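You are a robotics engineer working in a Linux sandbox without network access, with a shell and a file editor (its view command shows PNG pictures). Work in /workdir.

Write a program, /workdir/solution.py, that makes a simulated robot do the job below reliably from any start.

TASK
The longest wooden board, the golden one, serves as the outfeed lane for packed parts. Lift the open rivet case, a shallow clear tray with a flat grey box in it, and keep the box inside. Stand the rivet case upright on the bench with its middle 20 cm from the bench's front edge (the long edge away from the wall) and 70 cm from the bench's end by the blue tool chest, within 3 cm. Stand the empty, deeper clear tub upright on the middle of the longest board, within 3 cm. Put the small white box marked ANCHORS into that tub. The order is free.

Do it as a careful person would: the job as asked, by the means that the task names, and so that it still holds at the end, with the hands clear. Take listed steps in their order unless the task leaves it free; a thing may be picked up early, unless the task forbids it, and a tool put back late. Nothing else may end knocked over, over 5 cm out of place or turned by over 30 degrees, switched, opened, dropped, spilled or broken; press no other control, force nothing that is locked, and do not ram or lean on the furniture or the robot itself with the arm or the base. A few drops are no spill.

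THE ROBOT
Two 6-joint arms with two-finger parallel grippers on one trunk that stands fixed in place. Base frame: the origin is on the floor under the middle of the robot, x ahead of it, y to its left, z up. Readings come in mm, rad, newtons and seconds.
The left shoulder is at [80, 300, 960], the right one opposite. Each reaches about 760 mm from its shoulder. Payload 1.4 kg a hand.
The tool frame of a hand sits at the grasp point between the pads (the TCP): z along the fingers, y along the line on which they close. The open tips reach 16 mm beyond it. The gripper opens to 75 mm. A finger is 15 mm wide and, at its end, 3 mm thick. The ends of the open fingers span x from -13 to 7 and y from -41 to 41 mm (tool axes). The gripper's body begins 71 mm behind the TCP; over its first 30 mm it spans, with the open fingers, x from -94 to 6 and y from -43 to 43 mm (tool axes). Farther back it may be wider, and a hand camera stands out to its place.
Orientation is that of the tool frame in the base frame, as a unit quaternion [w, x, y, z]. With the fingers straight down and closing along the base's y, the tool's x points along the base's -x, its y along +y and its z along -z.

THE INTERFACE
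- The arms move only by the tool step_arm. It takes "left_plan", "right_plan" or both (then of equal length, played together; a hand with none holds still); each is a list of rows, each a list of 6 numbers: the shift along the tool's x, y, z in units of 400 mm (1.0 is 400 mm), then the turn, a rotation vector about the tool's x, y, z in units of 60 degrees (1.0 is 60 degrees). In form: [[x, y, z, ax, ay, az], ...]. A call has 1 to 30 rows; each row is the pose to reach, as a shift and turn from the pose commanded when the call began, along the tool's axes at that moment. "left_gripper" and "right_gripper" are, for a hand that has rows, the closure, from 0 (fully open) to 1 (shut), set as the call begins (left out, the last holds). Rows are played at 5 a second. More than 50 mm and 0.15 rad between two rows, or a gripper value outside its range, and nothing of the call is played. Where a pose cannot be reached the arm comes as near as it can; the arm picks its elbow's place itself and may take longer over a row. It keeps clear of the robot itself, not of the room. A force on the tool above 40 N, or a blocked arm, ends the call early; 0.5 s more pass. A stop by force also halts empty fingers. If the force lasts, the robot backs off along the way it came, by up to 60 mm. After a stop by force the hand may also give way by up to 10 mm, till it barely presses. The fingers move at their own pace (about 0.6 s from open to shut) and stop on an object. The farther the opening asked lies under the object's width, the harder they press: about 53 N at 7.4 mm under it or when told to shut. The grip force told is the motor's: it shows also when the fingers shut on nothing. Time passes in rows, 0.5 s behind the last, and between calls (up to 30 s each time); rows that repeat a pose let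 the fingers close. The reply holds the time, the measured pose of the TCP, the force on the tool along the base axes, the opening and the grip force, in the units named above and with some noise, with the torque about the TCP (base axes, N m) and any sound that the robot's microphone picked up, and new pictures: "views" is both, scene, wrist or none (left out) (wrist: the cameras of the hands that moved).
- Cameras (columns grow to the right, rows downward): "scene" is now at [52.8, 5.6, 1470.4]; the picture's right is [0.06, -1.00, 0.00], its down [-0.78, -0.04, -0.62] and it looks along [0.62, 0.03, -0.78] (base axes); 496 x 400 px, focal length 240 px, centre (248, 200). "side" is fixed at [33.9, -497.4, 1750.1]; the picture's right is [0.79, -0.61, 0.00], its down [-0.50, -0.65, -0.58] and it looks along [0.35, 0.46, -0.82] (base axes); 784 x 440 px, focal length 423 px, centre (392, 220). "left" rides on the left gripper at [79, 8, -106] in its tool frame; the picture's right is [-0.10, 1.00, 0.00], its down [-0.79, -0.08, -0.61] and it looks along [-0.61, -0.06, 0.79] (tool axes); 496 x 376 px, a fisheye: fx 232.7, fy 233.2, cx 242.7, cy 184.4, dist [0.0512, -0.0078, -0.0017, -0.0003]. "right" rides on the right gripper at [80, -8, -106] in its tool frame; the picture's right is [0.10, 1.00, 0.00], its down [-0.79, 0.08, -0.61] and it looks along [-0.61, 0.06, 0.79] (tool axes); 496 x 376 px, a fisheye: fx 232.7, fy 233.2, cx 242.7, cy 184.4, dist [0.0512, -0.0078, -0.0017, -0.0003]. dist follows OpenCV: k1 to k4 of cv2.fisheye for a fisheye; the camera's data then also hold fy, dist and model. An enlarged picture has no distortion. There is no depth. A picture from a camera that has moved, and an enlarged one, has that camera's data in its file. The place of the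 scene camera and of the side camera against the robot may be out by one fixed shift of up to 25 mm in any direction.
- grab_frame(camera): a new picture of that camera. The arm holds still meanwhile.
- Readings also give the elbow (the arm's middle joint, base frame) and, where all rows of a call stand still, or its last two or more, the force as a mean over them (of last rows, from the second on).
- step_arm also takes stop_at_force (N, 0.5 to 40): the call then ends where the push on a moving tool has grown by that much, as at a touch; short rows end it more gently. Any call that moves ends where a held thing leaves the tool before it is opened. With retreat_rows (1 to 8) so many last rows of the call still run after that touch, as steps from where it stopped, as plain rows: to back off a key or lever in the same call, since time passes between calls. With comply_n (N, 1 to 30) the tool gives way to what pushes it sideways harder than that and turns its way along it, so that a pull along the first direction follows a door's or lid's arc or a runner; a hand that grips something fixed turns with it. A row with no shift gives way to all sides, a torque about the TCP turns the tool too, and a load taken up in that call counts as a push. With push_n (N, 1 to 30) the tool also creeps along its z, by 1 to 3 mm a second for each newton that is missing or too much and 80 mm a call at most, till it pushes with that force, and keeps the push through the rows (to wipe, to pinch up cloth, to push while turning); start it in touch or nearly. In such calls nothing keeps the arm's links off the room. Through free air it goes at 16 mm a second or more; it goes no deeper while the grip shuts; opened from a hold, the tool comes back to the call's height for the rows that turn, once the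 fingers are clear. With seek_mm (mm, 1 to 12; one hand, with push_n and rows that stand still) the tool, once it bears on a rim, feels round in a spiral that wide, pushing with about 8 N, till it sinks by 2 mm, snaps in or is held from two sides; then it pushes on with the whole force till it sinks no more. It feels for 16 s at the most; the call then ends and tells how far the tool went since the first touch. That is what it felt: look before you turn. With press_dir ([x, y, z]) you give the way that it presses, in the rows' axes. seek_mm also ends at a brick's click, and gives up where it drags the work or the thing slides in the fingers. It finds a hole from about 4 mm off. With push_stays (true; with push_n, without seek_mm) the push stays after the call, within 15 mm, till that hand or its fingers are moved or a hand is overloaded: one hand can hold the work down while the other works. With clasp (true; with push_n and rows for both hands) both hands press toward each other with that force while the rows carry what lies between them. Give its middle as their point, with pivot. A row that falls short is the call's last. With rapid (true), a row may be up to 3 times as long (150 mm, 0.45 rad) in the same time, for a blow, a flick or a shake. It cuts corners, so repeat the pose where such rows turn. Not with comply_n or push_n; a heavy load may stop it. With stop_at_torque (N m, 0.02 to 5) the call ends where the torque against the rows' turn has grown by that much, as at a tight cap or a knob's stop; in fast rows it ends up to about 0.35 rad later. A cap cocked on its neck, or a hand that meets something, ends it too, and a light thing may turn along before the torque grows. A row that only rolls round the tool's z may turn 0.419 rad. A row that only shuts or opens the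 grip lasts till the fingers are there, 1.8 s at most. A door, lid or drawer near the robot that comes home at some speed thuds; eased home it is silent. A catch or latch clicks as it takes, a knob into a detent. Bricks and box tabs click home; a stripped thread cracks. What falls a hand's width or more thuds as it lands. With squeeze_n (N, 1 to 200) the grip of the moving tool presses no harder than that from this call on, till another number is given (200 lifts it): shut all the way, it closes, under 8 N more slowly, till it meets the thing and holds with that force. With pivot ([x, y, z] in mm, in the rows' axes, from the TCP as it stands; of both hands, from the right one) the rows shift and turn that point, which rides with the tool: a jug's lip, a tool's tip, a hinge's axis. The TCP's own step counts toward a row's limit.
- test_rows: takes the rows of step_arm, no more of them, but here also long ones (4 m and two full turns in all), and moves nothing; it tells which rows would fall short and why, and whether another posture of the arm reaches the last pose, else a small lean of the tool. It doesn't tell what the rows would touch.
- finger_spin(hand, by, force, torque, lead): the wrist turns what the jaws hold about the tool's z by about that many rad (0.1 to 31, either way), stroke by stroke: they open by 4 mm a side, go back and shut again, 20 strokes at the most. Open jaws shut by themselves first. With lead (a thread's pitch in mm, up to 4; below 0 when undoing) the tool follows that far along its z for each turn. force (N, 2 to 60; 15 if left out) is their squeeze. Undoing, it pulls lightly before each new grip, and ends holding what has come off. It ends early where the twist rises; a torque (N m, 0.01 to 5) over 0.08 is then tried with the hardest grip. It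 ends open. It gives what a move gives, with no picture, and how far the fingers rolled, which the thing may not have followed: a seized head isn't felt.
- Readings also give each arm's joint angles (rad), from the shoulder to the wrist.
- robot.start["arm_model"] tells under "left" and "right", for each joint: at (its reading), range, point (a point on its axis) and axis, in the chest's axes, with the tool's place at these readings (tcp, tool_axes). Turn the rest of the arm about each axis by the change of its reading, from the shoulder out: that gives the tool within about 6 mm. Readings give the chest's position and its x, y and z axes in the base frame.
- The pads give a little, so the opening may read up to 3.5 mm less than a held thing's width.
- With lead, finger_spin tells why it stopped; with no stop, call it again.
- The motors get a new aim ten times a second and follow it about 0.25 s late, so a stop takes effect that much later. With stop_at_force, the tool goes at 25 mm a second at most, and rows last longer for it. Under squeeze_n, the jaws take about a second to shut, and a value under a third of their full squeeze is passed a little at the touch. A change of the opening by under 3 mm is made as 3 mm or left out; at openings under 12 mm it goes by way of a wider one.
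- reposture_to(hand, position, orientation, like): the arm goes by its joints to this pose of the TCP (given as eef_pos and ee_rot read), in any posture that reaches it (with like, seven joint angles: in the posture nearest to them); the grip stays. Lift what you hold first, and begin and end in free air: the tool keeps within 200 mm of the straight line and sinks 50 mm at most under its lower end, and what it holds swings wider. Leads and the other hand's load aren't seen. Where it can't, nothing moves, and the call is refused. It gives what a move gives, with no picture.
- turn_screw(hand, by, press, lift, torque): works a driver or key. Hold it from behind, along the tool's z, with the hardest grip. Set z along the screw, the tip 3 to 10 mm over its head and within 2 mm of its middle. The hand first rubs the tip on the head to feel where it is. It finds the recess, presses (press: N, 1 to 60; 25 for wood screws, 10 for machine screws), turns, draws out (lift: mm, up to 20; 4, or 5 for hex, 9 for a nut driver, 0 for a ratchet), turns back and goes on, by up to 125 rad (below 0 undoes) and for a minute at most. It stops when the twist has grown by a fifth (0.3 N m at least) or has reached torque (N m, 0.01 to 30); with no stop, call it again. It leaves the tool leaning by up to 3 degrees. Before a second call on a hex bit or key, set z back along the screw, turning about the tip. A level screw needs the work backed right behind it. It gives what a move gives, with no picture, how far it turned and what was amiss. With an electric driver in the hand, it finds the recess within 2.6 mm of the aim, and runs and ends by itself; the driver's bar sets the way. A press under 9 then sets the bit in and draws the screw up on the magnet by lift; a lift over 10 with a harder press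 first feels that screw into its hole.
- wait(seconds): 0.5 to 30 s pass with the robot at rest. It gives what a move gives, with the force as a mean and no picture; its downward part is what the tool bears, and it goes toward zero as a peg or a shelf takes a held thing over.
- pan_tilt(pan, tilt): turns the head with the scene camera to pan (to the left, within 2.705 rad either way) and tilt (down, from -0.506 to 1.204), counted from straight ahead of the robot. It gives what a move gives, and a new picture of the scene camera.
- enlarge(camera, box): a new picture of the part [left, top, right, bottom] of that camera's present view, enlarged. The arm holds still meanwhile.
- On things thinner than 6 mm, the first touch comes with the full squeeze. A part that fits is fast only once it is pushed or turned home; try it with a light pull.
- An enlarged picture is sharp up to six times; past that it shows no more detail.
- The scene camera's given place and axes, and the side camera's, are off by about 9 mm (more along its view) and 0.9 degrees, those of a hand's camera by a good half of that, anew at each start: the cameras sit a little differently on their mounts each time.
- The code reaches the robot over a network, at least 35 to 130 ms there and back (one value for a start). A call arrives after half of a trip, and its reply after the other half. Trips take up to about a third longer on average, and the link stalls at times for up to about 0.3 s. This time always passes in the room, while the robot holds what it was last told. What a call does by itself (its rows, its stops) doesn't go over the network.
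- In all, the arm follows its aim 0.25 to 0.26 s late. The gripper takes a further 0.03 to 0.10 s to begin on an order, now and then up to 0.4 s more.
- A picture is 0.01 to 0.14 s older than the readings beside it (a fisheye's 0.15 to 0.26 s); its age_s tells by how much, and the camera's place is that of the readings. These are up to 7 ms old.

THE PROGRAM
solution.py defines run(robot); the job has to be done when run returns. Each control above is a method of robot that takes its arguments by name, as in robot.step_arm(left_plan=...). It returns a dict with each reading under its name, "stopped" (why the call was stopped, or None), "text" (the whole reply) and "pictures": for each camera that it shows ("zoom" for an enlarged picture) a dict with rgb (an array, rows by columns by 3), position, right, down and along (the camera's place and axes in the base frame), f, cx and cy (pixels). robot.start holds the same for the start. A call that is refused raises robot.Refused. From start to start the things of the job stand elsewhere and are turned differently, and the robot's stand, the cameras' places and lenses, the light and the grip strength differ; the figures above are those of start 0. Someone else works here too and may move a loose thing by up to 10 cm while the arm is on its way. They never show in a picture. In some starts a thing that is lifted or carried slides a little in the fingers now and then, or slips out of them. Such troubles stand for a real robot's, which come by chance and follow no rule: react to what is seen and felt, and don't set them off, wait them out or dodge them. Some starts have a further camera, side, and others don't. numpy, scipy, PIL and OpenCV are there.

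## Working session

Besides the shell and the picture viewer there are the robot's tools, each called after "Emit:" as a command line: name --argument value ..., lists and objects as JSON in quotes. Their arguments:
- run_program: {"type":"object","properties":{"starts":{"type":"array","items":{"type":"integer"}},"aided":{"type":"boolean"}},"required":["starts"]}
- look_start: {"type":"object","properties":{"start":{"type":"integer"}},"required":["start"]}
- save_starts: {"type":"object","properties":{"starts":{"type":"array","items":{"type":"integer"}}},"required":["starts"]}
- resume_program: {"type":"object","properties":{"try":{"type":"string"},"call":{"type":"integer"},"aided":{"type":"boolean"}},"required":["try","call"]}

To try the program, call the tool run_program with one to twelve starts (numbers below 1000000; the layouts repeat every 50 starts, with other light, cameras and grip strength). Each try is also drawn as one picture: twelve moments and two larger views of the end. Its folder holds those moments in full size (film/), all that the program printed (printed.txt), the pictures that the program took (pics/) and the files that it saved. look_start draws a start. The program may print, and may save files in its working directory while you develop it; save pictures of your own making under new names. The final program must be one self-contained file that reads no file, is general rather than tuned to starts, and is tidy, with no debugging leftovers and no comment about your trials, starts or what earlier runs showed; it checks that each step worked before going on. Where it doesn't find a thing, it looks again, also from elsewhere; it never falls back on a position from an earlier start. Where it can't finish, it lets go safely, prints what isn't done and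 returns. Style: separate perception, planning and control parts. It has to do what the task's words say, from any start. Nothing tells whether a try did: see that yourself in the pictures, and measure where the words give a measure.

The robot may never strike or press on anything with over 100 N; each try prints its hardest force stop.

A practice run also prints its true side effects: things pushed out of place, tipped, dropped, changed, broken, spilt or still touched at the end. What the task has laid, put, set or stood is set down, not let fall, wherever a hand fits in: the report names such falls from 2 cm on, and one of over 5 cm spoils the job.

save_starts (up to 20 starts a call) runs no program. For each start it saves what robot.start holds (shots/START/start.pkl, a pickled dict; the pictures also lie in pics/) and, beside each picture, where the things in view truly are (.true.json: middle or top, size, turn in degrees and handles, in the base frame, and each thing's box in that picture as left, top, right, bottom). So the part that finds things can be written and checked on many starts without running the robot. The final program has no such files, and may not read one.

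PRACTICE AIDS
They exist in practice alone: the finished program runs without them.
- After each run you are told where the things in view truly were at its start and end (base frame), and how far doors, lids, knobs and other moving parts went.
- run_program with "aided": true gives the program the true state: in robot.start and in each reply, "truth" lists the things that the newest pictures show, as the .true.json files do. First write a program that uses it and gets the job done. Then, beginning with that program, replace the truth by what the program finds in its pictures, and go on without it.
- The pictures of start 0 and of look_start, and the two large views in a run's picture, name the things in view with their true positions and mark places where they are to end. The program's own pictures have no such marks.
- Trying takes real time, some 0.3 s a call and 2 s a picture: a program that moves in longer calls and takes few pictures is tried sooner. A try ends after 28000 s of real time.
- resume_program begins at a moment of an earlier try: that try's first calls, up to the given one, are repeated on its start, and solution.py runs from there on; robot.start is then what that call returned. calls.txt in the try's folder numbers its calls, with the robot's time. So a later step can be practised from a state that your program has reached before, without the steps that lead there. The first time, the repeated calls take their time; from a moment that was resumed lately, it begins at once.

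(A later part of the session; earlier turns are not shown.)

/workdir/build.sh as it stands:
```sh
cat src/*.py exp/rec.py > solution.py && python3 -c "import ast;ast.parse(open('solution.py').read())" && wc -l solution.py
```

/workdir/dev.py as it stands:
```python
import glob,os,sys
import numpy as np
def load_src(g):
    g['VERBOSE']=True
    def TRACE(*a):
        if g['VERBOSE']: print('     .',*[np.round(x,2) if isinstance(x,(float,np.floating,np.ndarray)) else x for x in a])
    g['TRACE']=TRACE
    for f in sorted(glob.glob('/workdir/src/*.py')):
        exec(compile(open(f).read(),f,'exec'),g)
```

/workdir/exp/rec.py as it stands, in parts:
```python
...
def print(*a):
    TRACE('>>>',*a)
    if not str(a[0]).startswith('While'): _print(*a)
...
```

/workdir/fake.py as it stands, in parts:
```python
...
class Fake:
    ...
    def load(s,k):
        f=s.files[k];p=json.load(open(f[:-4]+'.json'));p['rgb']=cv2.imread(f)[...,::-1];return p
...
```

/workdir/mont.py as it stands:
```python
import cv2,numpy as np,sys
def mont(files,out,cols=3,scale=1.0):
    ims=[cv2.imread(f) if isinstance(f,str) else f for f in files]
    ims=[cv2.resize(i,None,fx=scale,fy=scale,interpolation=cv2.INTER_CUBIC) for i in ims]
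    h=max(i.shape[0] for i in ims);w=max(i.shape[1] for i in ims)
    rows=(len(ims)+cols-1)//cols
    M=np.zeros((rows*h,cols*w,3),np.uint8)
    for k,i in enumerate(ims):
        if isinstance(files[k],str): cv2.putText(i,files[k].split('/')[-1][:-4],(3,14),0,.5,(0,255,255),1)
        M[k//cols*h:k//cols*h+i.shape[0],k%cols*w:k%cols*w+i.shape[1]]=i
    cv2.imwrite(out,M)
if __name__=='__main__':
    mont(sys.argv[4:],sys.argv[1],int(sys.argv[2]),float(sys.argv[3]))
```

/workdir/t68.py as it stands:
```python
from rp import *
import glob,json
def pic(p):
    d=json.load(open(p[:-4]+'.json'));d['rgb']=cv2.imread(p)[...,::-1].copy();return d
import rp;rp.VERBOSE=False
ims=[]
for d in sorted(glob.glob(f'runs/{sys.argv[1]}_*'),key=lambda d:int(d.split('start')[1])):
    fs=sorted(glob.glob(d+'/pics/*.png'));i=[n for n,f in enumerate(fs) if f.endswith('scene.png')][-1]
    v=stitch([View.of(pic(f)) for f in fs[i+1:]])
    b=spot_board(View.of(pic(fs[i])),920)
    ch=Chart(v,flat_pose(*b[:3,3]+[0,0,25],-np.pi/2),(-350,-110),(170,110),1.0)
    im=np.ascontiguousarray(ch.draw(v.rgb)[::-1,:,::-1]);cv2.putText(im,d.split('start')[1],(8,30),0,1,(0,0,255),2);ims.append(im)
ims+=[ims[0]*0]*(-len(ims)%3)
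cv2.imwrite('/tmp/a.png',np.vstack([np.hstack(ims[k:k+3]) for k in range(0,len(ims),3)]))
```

View /tmp/a.png

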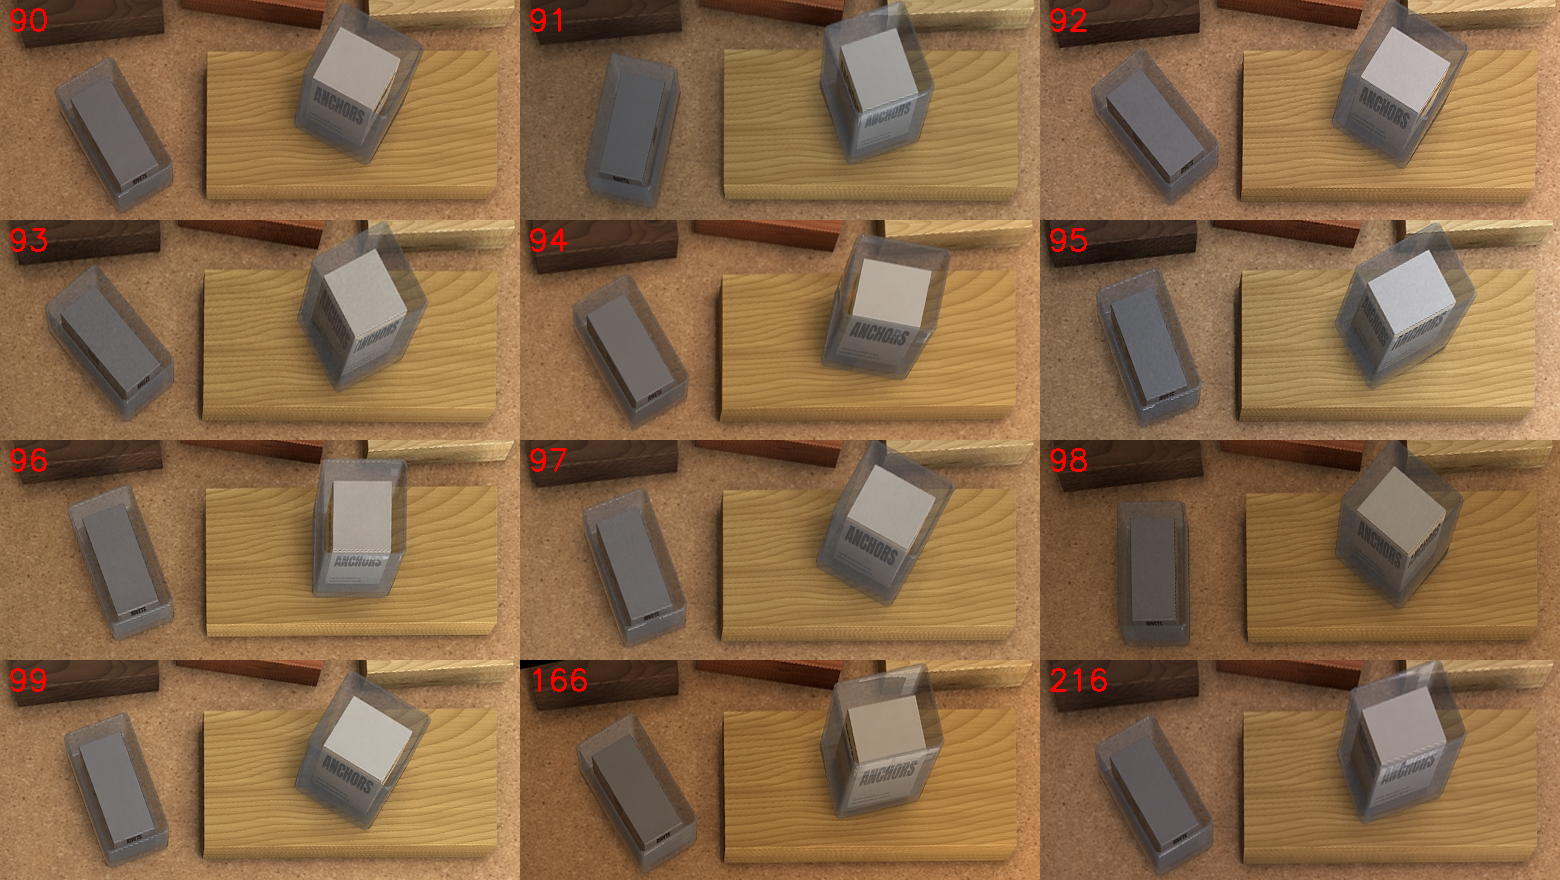

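```bash
cd /workdir && python3 -c "
import pickle
T=pickle.load(open('truths.pkl','rb'))
print(sorted({(k%50,tuple(t['oak sign board']['centre'][:2])) for k,t in T.items() if t['oak sign board']['centre'][0]>600}))" && bash build.sh
```

```text
[(3, (640.0, -130.0)), (5, (690.0, -80.0)), (11, (640.0, -180.0)), (12, (640.0, -130.0)), (16, (640.0, -180.0)), (21, (640.0, -130.0)), (24, (640.0, -30.0)), (25, (640.0, -180.0))]
1963 solution.py
```

Emit:
run_program --starts '[166,153,155,161,162,171,174,175,180,185,186,205]' --aided true

```text
start 166: the program ran to its end; ended at 359 s after 206 calls; force stops 0; side effects: none; picture: runs/031_start166/film.png
truly, at the start (base frame, mm): rivet case middle [640.0, -140.0, 950.0], turned -90.0 degrees; bench wing top top [920.0, 130.0, 920.0], turned -90.0 degrees; wall anchor tub middle [484.0, -152.0, 946.0], turned 110.0 degrees; oak sign board middle [640.0, -180.0, 929.0], turned -90.0 degrees; box of anchors middle [467.0, 41.0, 940.0], turned -73.0 degrees; box of rivets middle [640.0, -140.0, 950.0], turned -90.0 degrees
truly, at the end (base frame, mm): rivet case middle [630.0, 62.0, 932.0], turned -60.0 degrees; bench wing top top [920.0, 130.0, 920.0], turned -90.0 degrees; wall anchor tub middle [654.0, -273.0, 964.0], turned 100.0 degrees; oak sign board middle [650.0, -274.0, 929.0], turned -90.0 degrees; box of anchors middle [651.0, -273.0, 962.0], turned -80.0 degrees
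All is in place.

start 153: the program ran to its end; ended at 427 s after 235 calls; force stops 0; side effects: none; picture: runs/031_start153/film.png
truly, at the start (base frame, mm): rivet case middle [640.0, -90.0, 950.0], turned -90.0 degrees; bench wing top top [920.0, 180.0, 920.0], turned -90.0 degrees; wall anchor tub middle [500.0, -128.0, 946.0], turned 122.0 degrees; oak sign board middle [640.0, -130.0, 929.0], turned -90.0 degrees; box of anchors middle [489.0, 0.0, 940.0], turned -141.0 degrees; box of rivets middle [640.0, -90.0, 950.0], turned -90.0 degrees
truly, at the end (base frame, mm): rivet case middle [637.0, 109.0, 932.0], turned -90.0 degrees; bench wing top top [920.0, 180.0, 920.0], turned -90.0 degrees; wall anchor tub middle [643.0, -129.0, 964.0], turned -171.0 degrees; oak sign board middle [640.0, -130.0, 929.0], turned -90.0 degrees; box of anchors middle [642.0, -130.0, 962.0], turned -172.0 degrees
All is in place.

start 155: the program ran to its end; ended at 490 s after 271 calls; force stops 0; side effects: none; picture: runs/031_start155/film.png
truly, at the start (base frame, mm): rivet case middle [690.0, -40.0, 950.0], turned -90.0 degrees; bench wing top top [970.0, 230.0, 920.0], turned -90.0 degrees; wall anchor tub middle [540.0, -106.0, 946.0], turned 124.0 degrees; oak sign board middle [690.0, -80.0, 929.0], turned -90.0 degrees; box of anchors middle [546.0, 53.0, 940.0], turned -160.0 degrees; box of rivets middle [690.0, -40.0, 950.0], turned -90.0 degrees; sanding block middle [835.0, 355.0, 935.0], turned -18.0 degrees
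truly, at the end (base frame, mm): rivet case middle [678.0, 162.0, 932.0], turned -101.0 degrees; bench wing top top [970.0, 230.0, 920.0], turned -90.0 degrees; wall anchor tub middle [690.0, -80.0, 964.0], turned -171.0 degrees; oak sign board middle [690.0, -80.0, 929.0], turned -90.0 degrees; box of anchors middle [690.0, -81.0, 962.0], turned -171.0 degrees
All is in place.

start 161: the program ran to its end; ended at 304 s after 184 calls; force stops 0; side effects: none; picture: runs/031_start161/film.png
truly, at the start (base frame, mm): rivet case middle [640.0, -140.0, 950.0], turned -90.0 degrees; bench wing top top [920.0, 130.0, 920.0], turned -90.0 degrees; wall anchor tub middle [482.0, -306.0, 946.0], turned -148.0 degrees; oak sign board middle [640.0, -180.0, 929.0], turned -90.0 degrees; box of anchors middle [475.0, -66.0, 940.0], turned -112.0 degrees; box of rivets middle [640.0, -140.0, 950.0], turned -90.0 degrees
truly, at the end (base frame, mm): rivet case middle [636.0, 61.0, 932.0], turned -100.0 degrees; bench wing top top [920.0, 130.0, 920.0], turned -90.0 degrees; wall anchor tub middle [645.0, -179.0, 964.0], turned -150.0 degrees; oak sign board middle [640.0, -180.0, 929.0], turned -90.0 degrees; box of anchors middle [645.0, -181.0, 962.0], turned -151.0 degrees
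All is in place.

start 162: the program ran to its end; ended at 399 s after 238 calls; force stops 0; side effects: none; picture: runs/031_start162/film.png
truly, at the start (base frame, mm): rivet case middle [640.0, -90.0, 950.0], turned -90.0 degrees; bench wing top top [920.0, 180.0, 920.0], turned -90.0 degrees; wall anchor tub middle [484.0, -214.0, 946.0], turned -24.0 degrees; oak sign board middle [640.0, -130.0, 929.0], turned -90.0 degrees; box of anchors middle [496.0, 102.0, 940.0], turned 174.0 degrees; box of rivets middle [640.0, -90.0, 950.0], turned -90.0 degrees
truly, at the end (base frame, mm): rivet case middle [636.0, 110.0, 932.0], turned -100.0 degrees; bench wing top top [920.0, 180.0, 920.0], turned -90.0 degrees; wall anchor tub middle [640.0, -132.0, 964.0], turned 0.0 degrees; oak sign board middle [640.0, -130.0, 929.0], turned -90.0 degrees; box of anchors middle [639.0, -131.0, 962.0], turned -180.0 degrees
All is in place.

start 171: the program ran to its end; ended at 462 s after 259 calls; force stops 0; side effects: none; picture: runs/031_start171/film.png
truly, at the start (base frame, mm): rivet case middle [640.0, -90.0, 950.0], turned -90.0 degrees; bench wing top top [920.0, 180.0, 920.0], turned -90.0 degrees; wall anchor tub middle [483.0, -98.0, 946.0], turned 79.0 degrees; oak sign board middle [640.0, -130.0, 929.0], turned -90.0 degrees; box of anchors middle [513.0, 15.0, 940.0], turned 171.0 degrees; box of rivets middle [640.0, -90.0, 950.0], turned -90.0 degrees
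truly, at the end (base frame, mm): rivet case middle [635.0, 112.0, 932.0], turned -90.0 degrees; bench wing top top [920.0, 180.0, 920.0], turned -90.0 degrees; wall anchor tub middle [643.0, -127.0, 964.0], turned 29.0 degrees; oak sign board middle [640.0, -130.0, 929.0], turned -90.0 degrees; box of anchors middle [642.0, -127.0, 962.0], turned -150.0 degrees
All is in place.

start 174: the program ran to its end; ended at 340 s after 206 calls; force stops 0; side effects: none; picture: runs/031_start174/film.png
truly, at the start (base frame, mm): rivet case middle [640.0, 10.0, 950.0], turned -90.0 degrees; bench wing top top [920.0, 280.0, 920.0], turned -90.0 degrees; wall anchor tub middle [492.0, -81.0, 946.0], turned -143.0 degrees; oak sign board middle [640.0, -30.0, 929.0], turned -90.0 degrees; box of anchors middle [489.0, 132.0, 940.0], turned 112.0 degrees; box of rivets middle [640.0, 10.0, 950.0], turned -90.0 degrees
truly, at the end (base frame, mm): rivet case middle [637.0, 212.0, 932.0], turned -90.0 degrees; bench wing top top [920.0, 280.0, 920.0], turned -90.0 degrees; wall anchor tub middle [643.0, -27.0, 964.0], turned -132.0 degrees; oak sign board middle [640.0, -30.0, 929.0], turned -90.0 degrees; box of anchors middle [643.0, -27.0, 962.0], turned 50.0 degrees
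All is in place.

start 175: the program ran to its end; ended at 373 s after 214 calls; force stops 0; side effects: none; picture: runs/031_start175/film.png
truly, at the start (base frame, mm): rivet case middle [640.0, -140.0, 950.0], turned -90.0 degrees; bench wing top top [920.0, 130.0, 920.0], turned -90.0 degrees; wall anchor tub middle [491.0, -194.0, 946.0], turned -129.0 degrees; oak sign board middle [640.0, -180.0, 929.0], turned -90.0 degrees; box of anchors middle [494.0, -9.0, 940.0], turned 53.0 degrees; box of rivets middle [640.0, -140.0, 950.0], turned -90.0 degrees
truly, at the end (base frame, mm): rivet case middle [635.0, 62.0, 932.0], turned -110.0 degrees; bench wing top top [920.0, 130.0, 920.0], turned -90.0 degrees; wall anchor tub middle [640.0, -180.0, 964.0], turned -180.0 degrees; oak sign board middle [640.0, -180.0, 929.0], turned -90.0 degrees; box of anchors middle [641.0, -181.0, 962.0], turned 0.0 degrees
All is in place.

start 180: the program ran to its end; ended at 495 s after 291 calls; force stops 0; side effects: none; picture: runs/031_start180/film.png
truly, at the start (base frame, mm): rivet case middle [640.0, -90.0, 950.0], turned -90.0 degrees; bench wing top top [920.0, 180.0, 920.0], turned -90.0 degrees; wall anchor tub middle [477.0, -76.0, 946.0], turned 54.0 degrees; oak sign board middle [640.0, -130.0, 929.0], turned -90.0 degrees; box of anchors middle [516.0, 93.0, 940.0], turned -100.0 degrees; box of rivets middle [640.0, -90.0, 950.0], turned -90.0 degrees
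truly, at the end (base frame, mm): rivet case middle [637.0, 108.0, 932.0], turned -111.0 degrees; bench wing top top [920.0, 180.0, 920.0], turned -90.0 degrees; wall anchor tub middle [641.0, -128.0, 964.0], turned 19.0 degrees; oak sign board middle [640.0, -130.0, 929.0], turned -90.0 degrees; box of anchors middle [642.0, -128.0, 962.0], turned 19.0 degrees
All is in place.

start 185: the program ran to its end; ended at 373 s after 224 calls; force stops 0; side effects: none; picture: runs/031_start185/film.png
truly, at the start (base frame, mm): rivet case middle [640.0, -140.0, 950.0], turned -90.0 degrees; bench wing top top [920.0, 130.0, 920.0], turned -90.0 degrees; wall anchor tub middle [487.0, -155.0, 946.0], turned -53.0 degrees; oak sign board middle [640.0, -180.0, 929.0], turned -90.0 degrees; box of anchors middle [510.0, 46.0, 940.0], turned 47.0 degrees; box of rivets middle [640.0, -140.0, 950.0], turned -90.0 degrees
truly, at the end (base frame, mm): rivet case middle [631.0, 66.0, 932.0], turned -111.0 degrees; bench wing top top [920.0, 130.0, 920.0], turned -90.0 degrees; wall anchor tub middle [643.0, -179.0, 964.0], turned -71.0 degrees; oak sign board middle [640.0, -180.0, 929.0], turned -90.0 degrees; box of anchors middle [642.0, -180.0, 962.0], turned 108.0 degrees
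All is in place.

start 186: the program ran to its end; ended at 316 s after 178 calls; force stops 0; side effects: none; picture: runs/031_start186/film.png
truly, at the start (base frame, mm): rivet case middle [640.0, -140.0, 950.0], turned -90.0 degrees; bench wing top top [920.0, 130.0, 920.0], turned -90.0 degrees; wall anchor tub middle [497.0, -334.0, 946.0], turned 26.0 degrees; oak sign board middle [640.0, -180.0, 929.0], turned -90.0 degrees; box of anchors middle [485.0, -105.0, 940.0], turned 140.0 degrees; box of rivets middle [640.0, -140.0, 950.0], turned -90.0 degrees
truly, at the end (base frame, mm): rivet case middle [637.0, 54.0, 932.0], turned -110.0 degrees; bench wing top top [920.0, 130.0, 920.0], turned -90.0 degrees; wall anchor tub middle [642.0, -179.0, 964.0], turned 31.0 degrees; oak sign board middle [640.0, -180.0, 929.0], turned -90.0 degrees; box of anchors middle [640.0, -179.0, 962.0], turned -149.0 degrees
All is in place.

start 205: the program ran to its end; ended at 476 s after 279 calls; force stops 0; side effects: none; picture: runs/031_start205/film.png
truly, at the start (base frame, mm): rivet case middle [690.0, -40.0, 950.0], turned -90.0 degrees; bench wing top top [970.0, 230.0, 920.0], turned -90.0 degrees; wall anchor tub middle [540.0, -106.0, 946.0], turned 124.0 degrees; oak sign board middle [690.0, -80.0, 929.0], turned -90.0 degrees; box of anchors middle [546.0, 53.0, 940.0], turned -160.0 degrees; box of rivets middle [690.0, -40.0, 950.0], turned -90.0 degrees; sanding block middle [835.0, 355.0, 935.0], turned -18.0 degrees
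truly, at the end (base frame, mm): rivet case middle [676.0, 159.0, 932.0], turned -101.0 degrees; bench wing top top [970.0, 230.0, 920.0], turned -90.0 degrees; wall anchor tub middle [687.0, -78.0, 964.0], turned -170.0 degrees; oak sign board middle [690.0, -80.0, 929.0], turned -90.0 degrees; box of anchors middle [690.0, -78.0, 962.0], turned -169.0 degrees
All is in place.
```

```bash
cd /workdir && cp old/final_v3.py solution.py && OMP_NUM_THREADS=1 python3 rep.py 031 2>&1 | tail -80; tail -32 runs/031_start166/trace.txt | head -18
```

```text
031_start153 case 2 tub 3 box 1/-2 | | tub r t27 w4 c11.1 [36]MOVED tub 30 | !tub: the tub has been moved. | tub r t39 w4 c11.7 | riv r t51 w70 c7.4 [100]unseen [103]unseen | riv l t45 w70 c1.6 | tub r t51 w4 c3.3 | box r t57 w56 c2.2 [221]drop11.68 | All is in place.
031_start155 case 7 tub 0 box 1/-2 | | box r t48 w56 c26.1 | riv r t57 w70 c21.8 [80]unseen [83]unseen [86]unseen | riv l t48 w70 c5.8 | tub r t42 w4 c10.3 [145]MOVED tub 61 | !tub: the tub has been moved. | tub l t54 w4 c11.3 | tub r t60 w4 c6.3 | box r t66 w56 c4.1 [257]drop15.0 | All is in place.
031_start161 case 1 tub 5 box 2/-2 | | riv r t48 w70 c6.1 | riv l t45 w70 c1.7 | tub r t51 w4 c3.1 | box r t54 w56 c4.2 [171]drop12.22 | All is in place.
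031_start162 case 1 tub 2 box 1/-2 | | box r t63 w56 c18.1 [48]slid7/0° | riv r t51 w70 c5.9 | riv l t45 w70 c1.4 | tub r t54 w4 c3.2 | box r t57 w56 c2.3 [186]MOVED box 51 | !box: the box has been moved. | box r t57 w56 c3.3 [225]drop11.99 | All is in place.
031_start166 case 5 tub 4 box 3/-2 | | tub r t24 w4 c13.8 | riv r t51 w70 c11.2 | tub r t51 w4 c3.5 [108]MOVED boa 95 | !tub: the board has been moved. | tub r t51 w4 c4.4 | box r t57 w66 c2.7 [194]drop12.33 | All is in place.
031_start171 case 2 tub 4 box 1/-2 | | box l t36 w56 c14.8 [33]MOVED box 72 | !box: the box has been moved. [34]MOVED box 17 | box l t48 w56 c14.9 [58]slid10/1° | riv r t54 w70 c10.0 [91]unseen [95]unseen [98]unseen | !case: stopped in row 6 (right hand): the held thing left the tool. | riv r t45 w70 c12.8 [125]unseen | riv l t45 w70 c1.4 | tub r t54 w4 c5.7 | box r t66 w56 c3.9 [243]drop17.88 | All is in place.
031_start174 case 3 tub 4 box 0/-2 | | riv l t54 w70 c8.6 [50]unseen [53]unseen [56]unseen | riv l t39 w70 c1.4 | tub r t57 w4 c5.6 | box l t66 w66 c6.2 | !box: stopped in row 8 (left hand): the held thing left the tool. | box l t66 w66 c7.4 [192]drop14.29 | All is in place.
031_start175 case 2 tub 0 box 1/-2 | | tub r t24 w4 c12.0 | riv r t51 w70 c9.1 [82]unseen [85]unseen | riv l t45 w70 c3.0 | tub r t51 w4 c2.8 | box r t54 w56 c2.9 [201]drop13.23 | All is in place.
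031_start180 case 3 tub 2 box 1/-2 | | tub r t27 w4 c19.1 | box r t69 w66 c16.2 [76]unseen | riv r t51 w70 c6.1 | riv l t45 w70 c1.6 | tub r t54 w4 c5.5 | box r t24 w66 c6.8 | box r t57 w56 c2.5 [277]drop10.41 | All is in place.
031_start185 case 7 tub 3 box 1/-2 | | box r t45 w56 c15.1 | riv r t51 w70 c9.0 [89]unseen [92]unseen | riv l t45 w70 c1.6 | tub r t51 w4 c3.8 | box r t54 w66 c3.4 [211]drop12.63 | All is in place.
031_start186 case 6 tub 2 box 2/-2 | | riv r t42 w70 c7.5 | riv l t45 w70 c1.8 | tub r t51 w4 c2.7 | box r t57 w56 c2.6 [166]drop11.07 | All is in place.
031_start205 case 9 tub 4 box 3/-2 | | box r t51 w56 c27.2 | riv r t57 w70 c22.6 [82]unseen [85]unseen [88]unseen [91]unseen | riv l t48 w70 c5.9 | tub r t42 w4 c11.3 | tub r t60 w4 c6.3 [190]unseen [193]unseen | box r t66 w56 c4.0 | !box: stopped in row 5 (right hand): the held thing left the tool. | box r t66 w56 c5.0 [265]drop12.27 | All is in place.
 179   look [-1.2   1.69 -0.02  0.02 -0.06  0.16]
 179   print 0.99 0.0 0
 179   in hand [0. 0. 0. 0. 0. 0.]
 182   locate 0 141
 182   look [ 0.24  0.17  0.36  0.21  0.05 -0.02]
 182   print 0.97 0.0 0
 182   in hand [0. 0. 0. 0. 0. 0.]
 185   locate 0 101
 185   look [ 0.2   0.31 -0.53  0.11 -0.01  0.07]
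 185   print 0.99 0.0 0
 185   in hand [0. 0. 0. 0. 0. 0.]
 188   locate 0 24
 188   look [ 0.09  0.7  -0.36 -0.11  0.19 -0.3 ]
 188   print 0.99 0.0 0
 188   in hand [0. 0. 0. 0. 0. 0.]
 190   locate 0 22
 190   look [ 0.11 -0.    0.13 -0.05 -0.02  0.03]
 190   sight 1.0 0.67 [1.31 0.49 0.   0.   0.   0.01]
```

```bash
cd /workdir && md5sum solution.py old/final_v3.py && python3 lint.py
```

```text
4da3190bf8604b963ed055c0ceab50c1  solution.py
4da3190bf8604b963ed055c0ceab50c1  old/final_v3.py
undefined set()
['# Geometry (mm, rad; poses are 4 x 4 matrices)', '# Perception', '# Planning', '# Control', '    # ---- getting to know the place', '    # ---- watching', '    # ---- handling', '    # ---- the whole job']
```

Emit:
run_program --starts '[1002,2055,3108,4163,5219,6273,7329,8380,9437,10494]'

```text
start 1002: the program ran to its end; ended at 316 s after 188 calls; force stops 0; side effects: none; picture: runs/032_start1002/film.png
truly, at the start (base frame, mm): rivet case middle [590.0, -90.0, 950.0], turned -90.0 degrees; bench wing top top [870.0, 180.0, 920.0], turned -90.0 degrees; wall anchor tub middle [440.0, -117.0, 946.0], turned -14.0 degrees; oak sign board middle [590.0, -130.0, 929.0], turned -90.0 degrees; box of anchors middle [451.0, 80.0, 940.0], turned -24.0 degrees; box of rivets middle [590.0, -90.0, 950.0], turned -90.0 degrees; sanding block middle [735.0, 305.0, 935.0], turned -18.0 degrees; sponge middle [725.0, 415.0, 936.0]
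truly, at the end (base frame, mm): rivet case middle [583.0, 114.0, 932.0], turned -59.0 degrees; bench wing top top [870.0, 180.0, 920.0], turned -90.0 degrees; wall anchor tub middle [592.0, -128.0, 964.0], turned -50.0 degrees; oak sign board middle [590.0, -130.0, 929.0], turned -90.0 degrees; box of anchors middle [592.0, -126.0, 962.0], turned -50.0 degrees
All is in place.

start 2055: the program ran to its end; ended at 298 s after 175 calls; force stops 0; side effects: none; picture: runs/032_start2055/film.png
truly, at the start (base frame, mm): rivet case middle [690.0, -40.0, 950.0], turned -90.0 degrees; bench wing top top [970.0, 230.0, 920.0], turned -90.0 degrees; wall anchor tub middle [540.0, -106.0, 946.0], turned 124.0 degrees; oak sign board middle [690.0, -80.0, 929.0], turned -90.0 degrees; box of anchors middle [546.0, 53.0, 940.0], turned -160.0 degrees; box of rivets middle [690.0, -40.0, 950.0], turned -90.0 degrees; sanding block middle [835.0, 355.0, 935.0], turned -18.0 degrees
truly, at the end (base frame, mm): rivet case middle [682.0, 160.0, 932.0], turned -100.0 degrees; bench wing top top [970.0, 230.0, 920.0], turned -90.0 degrees; wall anchor tub middle [694.0, -78.0, 964.0], turned 101.0 degrees; oak sign board middle [690.0, -80.0, 929.0], turned -90.0 degrees; box of anchors middle [694.0, -71.0, 970.0], turned -159.0 degrees
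While moving the box of anchors: stopped in row 8 (right hand): the held thing left the tool.
All is in place.

start 3108: the program ran to its end; ended at 235 s after 142 calls; force stops 0; side effects: none; picture: runs/032_start3108/film.png
truly, at the start (base frame, mm): rivet case middle [590.0, -140.0, 950.0], turned -90.0 degrees; bench wing top top [870.0, 130.0, 920.0], turned -90.0 degrees; wall anchor tub middle [429.0, -292.0, 946.0], turned 33.0 degrees; oak sign board middle [590.0, -180.0, 929.0], turned -90.0 degrees; box of anchors middle [450.0, -146.0, 940.0], turned 8.0 degrees; box of rivets middle [590.0, -140.0, 950.0], turned -90.0 degrees; sponge middle [725.0, 365.0, 936.0]; sanding block middle [735.0, 255.0, 935.0], turned -18.0 degrees; rubber stamp middle [700.0, 475.0, 959.0], turned -78.0 degrees
truly, at the end (base frame, mm): rivet case middle [594.0, 66.0, 932.0], turned -53.0 degrees; bench wing top top [870.0, 130.0, 920.0], turned -90.0 degrees; wall anchor tub middle [590.0, -179.0, 964.0], turned 26.0 degrees; oak sign board middle [590.0, -180.0, 929.0], turned -90.0 degrees; box of anchors middle [590.0, -179.0, 962.0], turned 27.0 degrees
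All is in place.

start 4163: the program ran to its end; ended at 240 s after 151 calls; force stops 0; side effects: none; picture: runs/032_start4163/film.png
truly, at the start (base frame, mm): rivet case middle [590.0, -90.0, 950.0], turned -90.0 degrees; bench wing top top [870.0, 180.0, 920.0], turned -90.0 degrees; wall anchor tub middle [422.0, -256.0, 946.0], turned 85.0 degrees; oak sign board middle [590.0, -130.0, 929.0], turned -90.0 degrees; box of anchors middle [421.0, 82.0, 940.0], turned -134.0 degrees; box of rivets middle [590.0, -90.0, 950.0], turned -90.0 degrees; sanding block middle [735.0, 305.0, 935.0], turned -18.0 degrees; sponge middle [725.0, 415.0, 936.0]
truly, at the end (base frame, mm): rivet case middle [577.0, 115.0, 932.0], turned -50.0 degrees; bench wing top top [870.0, 180.0, 920.0], turned -90.0 degrees; wall anchor tub middle [590.0, -127.0, 964.0], turned 60.0 degrees; oak sign board middle [590.0, -130.0, 929.0], turned -90.0 degrees; box of anchors middle [590.0, -125.0, 962.0], turned -120.0 degrees
All is in place.

start 5219: the program ran to its end; ended at 244 s after 147 calls; force stops 0; side effects: none; picture: runs/032_start5219/film.png
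truly, at the start (base frame, mm): rivet case middle [590.0, -140.0, 950.0], turned -90.0 degrees; bench wing top top [870.0, 130.0, 920.0], turned -90.0 degrees; wall anchor tub middle [450.0, -252.0, 946.0], turned 118.0 degrees; oak sign board middle [590.0, -180.0, 929.0], turned -90.0 degrees; box of anchors middle [435.0, -49.0, 940.0], turned -174.0 degrees; box of rivets middle [590.0, -140.0, 950.0], turned -90.0 degrees; sponge middle [725.0, 365.0, 936.0]; sanding block middle [735.0, 255.0, 935.0], turned -18.0 degrees; rubber stamp middle [700.0, 475.0, 959.0], turned -78.0 degrees
truly, at the end (base frame, mm): rivet case middle [584.0, 62.0, 932.0], turned -80.0 degrees; bench wing top top [870.0, 130.0, 920.0], turned -90.0 degrees; wall anchor tub middle [592.0, -179.0, 964.0], turned 109.0 degrees; oak sign board middle [590.0, -180.0, 929.0], turned -90.0 degrees; box of anchors middle [589.0, -180.0, 962.0], turned 110.0 degrees
All is in place.

start 6273: the program ran to its end; ended at 225 s after 138 calls; force stops 0; side effects: none; picture: runs/032_start6273/film.png
truly, at the start (base frame, mm): rivet case middle [540.0, 10.0, 950.0], turned -90.0 degrees; bench wing top top [820.0, 280.0, 920.0], turned -90.0 degrees; wall anchor tub middle [404.0, -94.0, 946.0], turned 67.0 degrees; oak sign board middle [540.0, -30.0, 929.0], turned -90.0 degrees; box of anchors middle [397.0, 157.0, 940.0], turned 74.0 degrees; box of rivets middle [540.0, 10.0, 950.0], turned -90.0 degrees; walnut blank middle [690.0, 245.0, 929.0], turned -84.0 degrees; sanding block middle [685.0, 405.0, 935.0], turned -18.0 degrees; sponge middle [675.0, 515.0, 936.0]
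truly, at the end (base frame, mm): rivet case middle [531.0, 217.0, 932.0], turned -100.0 degrees; bench wing top top [820.0, 280.0, 920.0], turned -90.0 degrees; wall anchor tub middle [541.0, -29.0, 964.0], turned 50.0 degrees; oak sign board middle [540.0, -30.0, 929.0], turned -90.0 degrees; box of anchors middle [540.0, -29.0, 962.0], turned 50.0 degrees
All is in place.

start 7329: the program ran to its end; ended at 236 s after 145 calls; force stops 0; side effects: none; picture: runs/032_start7329/film.png
truly, at the start (base frame, mm): rivet case middle [590.0, -140.0, 950.0], turned -90.0 degrees; bench wing top top [870.0, 130.0, 920.0], turned -90.0 degrees; wall anchor tub middle [455.0, -265.0, 946.0], turned 168.0 degrees; oak sign board middle [590.0, -180.0, 929.0], turned -90.0 degrees; box of anchors middle [424.0, 16.0, 940.0], turned -125.0 degrees; box of rivets middle [590.0, -140.0, 950.0], turned -90.0 degrees; sponge middle [725.0, 365.0, 936.0]; rubber stamp middle [700.0, 475.0, 959.0], turned -78.0 degrees; sanding block middle [735.0, 255.0, 935.0], turned -18.0 degrees
truly, at the end (base frame, mm): rivet case middle [585.0, 64.0, 932.0], turned -51.0 degrees; bench wing top top [870.0, 130.0, 920.0], turned -90.0 degrees; wall anchor tub middle [593.0, -176.0, 964.0], turned 168.0 degrees; oak sign board middle [590.0, -180.0, 929.0], turned -90.0 degrees; box of anchors middle [594.0, -176.0, 962.0], turned 169.0 degrees
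All is in place.

start 8380: the program ran to its end; ended at 461 s after 259 calls; force stops 0; side effects: none; picture: runs/032_start8380/film.png
truly, at the start (base frame, mm): rivet case middle [640.0, -90.0, 950.0], turned -90.0 degrees; bench wing top top [920.0, 180.0, 920.0], turned -90.0 degrees; wall anchor tub middle [477.0, -76.0, 946.0], turned 54.0 degrees; oak sign board middle [640.0, -130.0, 929.0], turned -90.0 degrees; box of anchors middle [516.0, 93.0, 940.0], turned -100.0 degrees; box of rivets middle [640.0, -90.0, 950.0], turned -90.0 degrees
truly, at the end (base frame, mm): rivet case middle [636.0, 107.0, 932.0], turned -100.0 degrees; bench wing top top [920.0, 180.0, 920.0], turned -90.0 degrees; wall anchor tub middle [646.0, -129.0, 964.0], turned 21.0 degrees; oak sign board middle [640.0, -130.0, 929.0], turned -90.0 degrees; box of anchors middle [647.0, -128.0, 962.0], turned -158.0 degrees
While moving the box of anchors: stopped in row 6 (right hand): the held thing left the tool.
While moving the box of anchors: the box of anchors has been moved.
All is in place.

start 9437: the program ran to its end; ended at 242 s after 152 calls; force stops 0; side effects: none; picture: runs/032_start9437/film.png
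truly, at the start (base frame, mm): rivet case middle [590.0, -140.0, 950.0], turned -90.0 degrees; bench wing top top [870.0, 130.0, 920.0], turned -90.0 degrees; wall anchor tub middle [435.0, -309.0, 946.0], turned 170.0 degrees; oak sign board middle [590.0, -180.0, 929.0], turned -90.0 degrees; box of anchors middle [450.0, 77.0, 940.0], turned 166.0 degrees; sponge middle [725.0, 365.0, 936.0]; rubber stamp middle [700.0, 475.0, 959.0], turned -78.0 degrees; sanding block middle [735.0, 255.0, 935.0], turned -18.0 degrees
truly, at the end (base frame, mm): rivet case middle [583.0, 63.0, 932.0], turned -50.0 degrees; bench wing top top [870.0, 130.0, 920.0], turned -90.0 degrees; wall anchor tub middle [591.0, -179.0, 964.0], turned 170.0 degrees; oak sign board middle [590.0, -180.0, 929.0], turned -90.0 degrees; box of anchors middle [590.0, -181.0, 962.0], turned 170.0 degrees
All is in place.

start 10494: the program ran to its end; ended at 274 s after 160 calls; force stops 0; side effects: none; picture: runs/032_start10494/film.png
truly, at the start (base frame, mm): rivet case middle [590.0, -190.0, 950.0], turned -90.0 degrees; bench wing top top [870.0, 80.0, 920.0], turned -90.0 degrees; wall anchor tub middle [452.0, -306.0, 946.0], turned 86.0 degrees; oak sign board middle [590.0, -230.0, 929.0], turned -90.0 degrees; box of anchors middle [454.0, -184.0, 940.0], turned 97.0 degrees; box of rivets middle [590.0, -190.0, 950.0], turned -90.0 degrees; rubber stamp middle [700.0, 425.0, 959.0], turned -78.0 degrees; sponge middle [725.0, 315.0, 936.0]; sanding block middle [735.0, 205.0, 935.0], turned -18.0 degrees; pine blank middle [750.0, -320.0, 929.0], turned -87.0 degrees
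truly, at the end (base frame, mm): rivet case middle [585.0, 9.0, 932.0], turned -70.0 degrees; bench wing top top [870.0, 80.0, 920.0], turned -90.0 degrees; wall anchor tub middle [588.0, -230.0, 964.0], turned 80.0 degrees; oak sign board middle [590.0, -230.0, 929.0], turned -90.0 degrees; box of anchors middle [586.0, -231.0, 962.0], turned 81.0 degrees
While moving the rivet case: the tub has been moved.
All is in place.
```

```bash
cd /workdir && OMP_NUM_THREADS=1 python3 t68.py 032; cat > t69.py <<'E'
from rp import *
import glob
fs=sorted(glob.glob('runs/032_start2055/pics/*.png'))
print([f.split('/')[-1] for f in fs[-24:]])
hand=[f for f in fs[-24:] if 'zoom' in f and cv2.imread(f).shape[0]!=cv2.imread(fs[-1]).shape[0]][-3:]
ims=[cv2.resize(cv2.imread(f),(520,347)) for f in hand]
a=cv2.imread('/tmp/a.png');row=np.hstack(ims);row=cv2.resize(row,(a.shape[1],int(row.shape[0]*a.shape[1]/row.shape[1])))
cv2.imwrite('/tmp/a.png',np.vstack([a,row]));print(hand)
E
python3 t69.py; tail -30 runs/032_start2055/calls.txt | tr '\n' ';'
```

```text
['149_zoom.png', '150_zoom.png', '151_zoom.png', '152_zoom.png', '153_zoom.png', '154_zoom.png', '158_scene.png', '159_zoom.png', '161_scene.png', '162_zoom.png', '166_zoom.png', '172_zoom.png', '173_scene.png', '175_zoom.png', '176_scene.png', '178_zoom.png', '179_scene.png', '189_scene.png', '190_zoom.png', '191_zoom.png', '192_zoom.png', '193_zoom.png', '194_zoom.png', '195_zoom.png']
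['runs/032_start2055/pics/172_zoom.png', 'runs/032_start2055/pics/175_zoom.png', 'runs/032_start2055/pics/178_zoom.png']
146 259.2 s step_arm;147 261.0 s step_arm;148 261.1 s enlarge;149 264.2 s step_arm;150 265.8 s step_arm;151 267.4 s step_arm;152 268.8 s step_arm;153 268.9 s enlarge;154 270.5 s pan_tilt;155 272.5 s step_arm;156 272.6 s enlarge;157 274.1 s pan_tilt;158 276.4 s step_arm;159 276.5 s enlarge;160 277.9 s pan_tilt;161 280.0 s step_arm;162 281.4 s step_arm;163 282.8 s step_arm;164 284.6 s step_arm;165 286.5 s step_arm;166 288.4 s step_arm;167 295.0 s step_arm;168 296.6 s step_arm;169 297.6 s pan_tilt;170 297.7 s enlarge;171 297.8 s enlarge;172 297.9 s enlarge;173 298.0 s enlarge;174 298.1 s enlarge;175 298.2 s enlarge;
```

View /tmp/a.png

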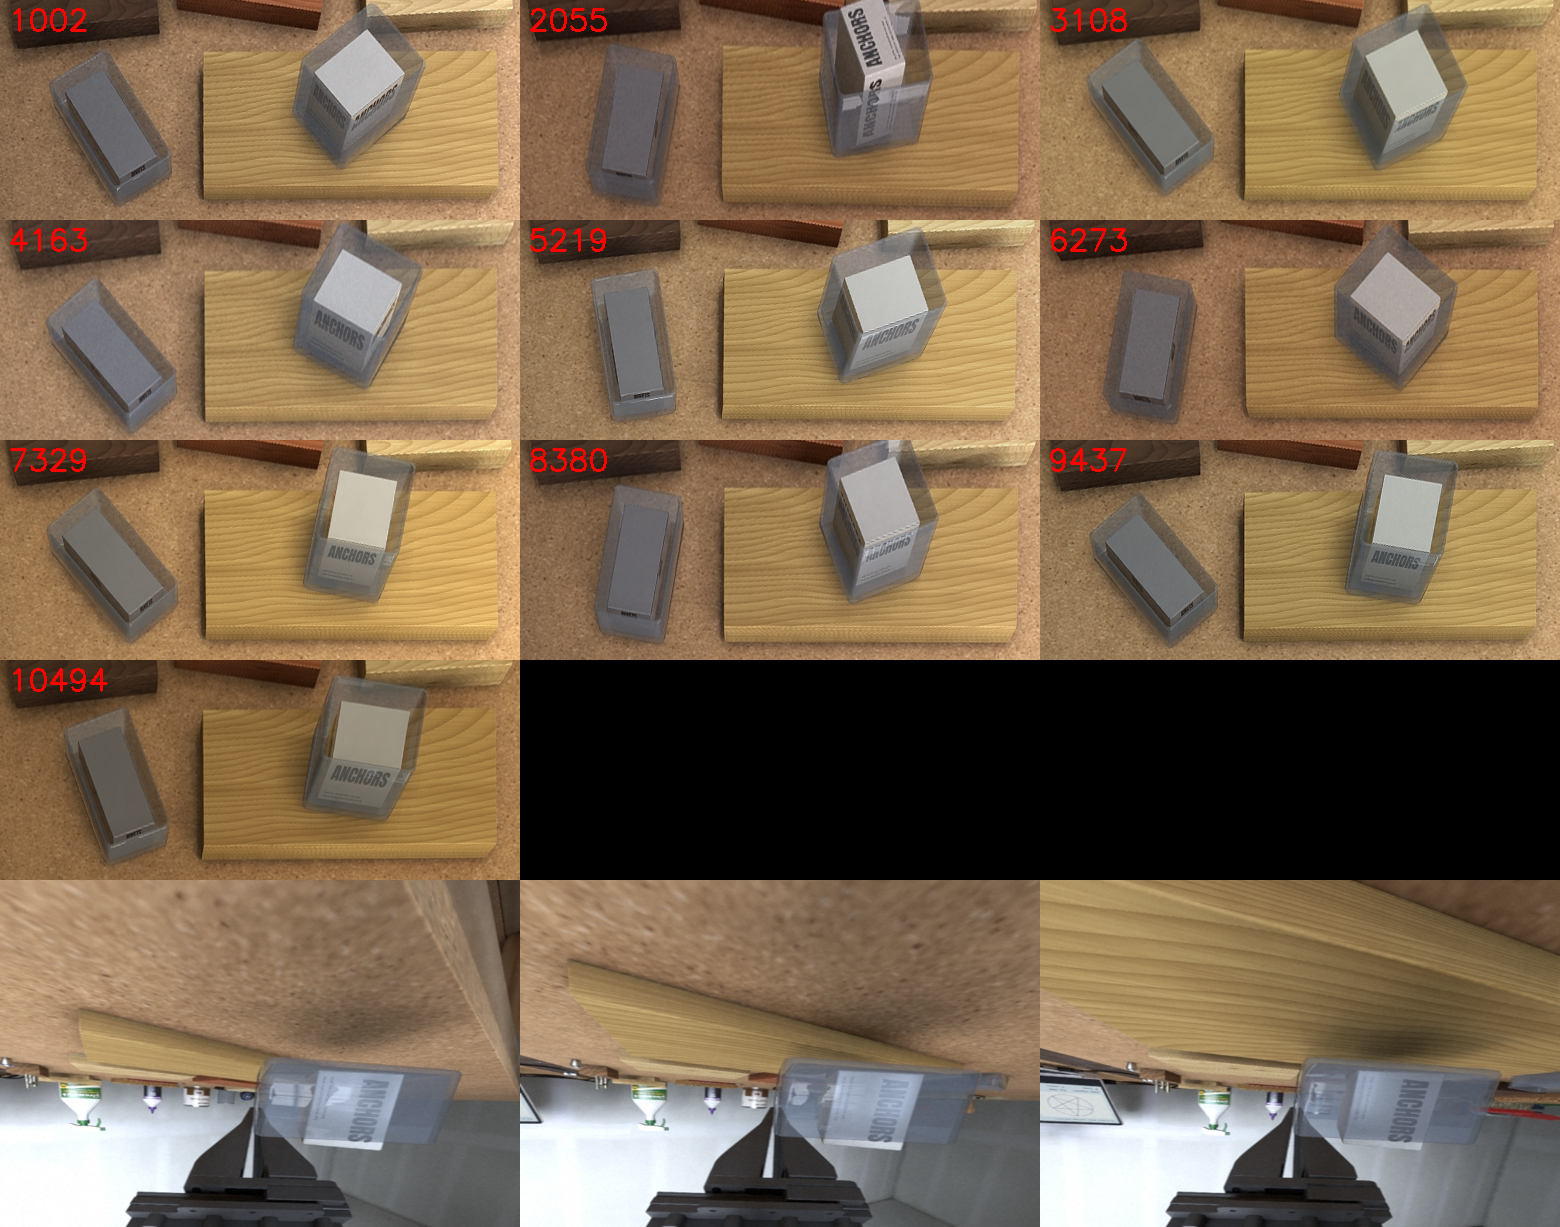

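```bash
cd /workdir && cat > t70.py <<'E'
import glob,cv2,numpy as np
fs=[f for f in sorted(glob.glob('runs/032_start2055/pics/*scene.png'))][2:14]
ims=[]
for f in fs:
    im=cv2.resize(cv2.imread(f)[130:250,200:400],(500,300),interpolation=cv2.INTER_CUBIC);cv2.putText(im,f[-13:-10],(5,25),0,.8,(0,0,255),2);ims.append(im)
cv2.imwrite('/tmp/a.png',np.vstack([np.hstack(ims[k:k+3]) for k in range(0,12,3)]))
E
python3 t70.py; md5sum solution.py
```

```text
4da3190bf8604b963ed055c0ceab50c1  solution.py
```

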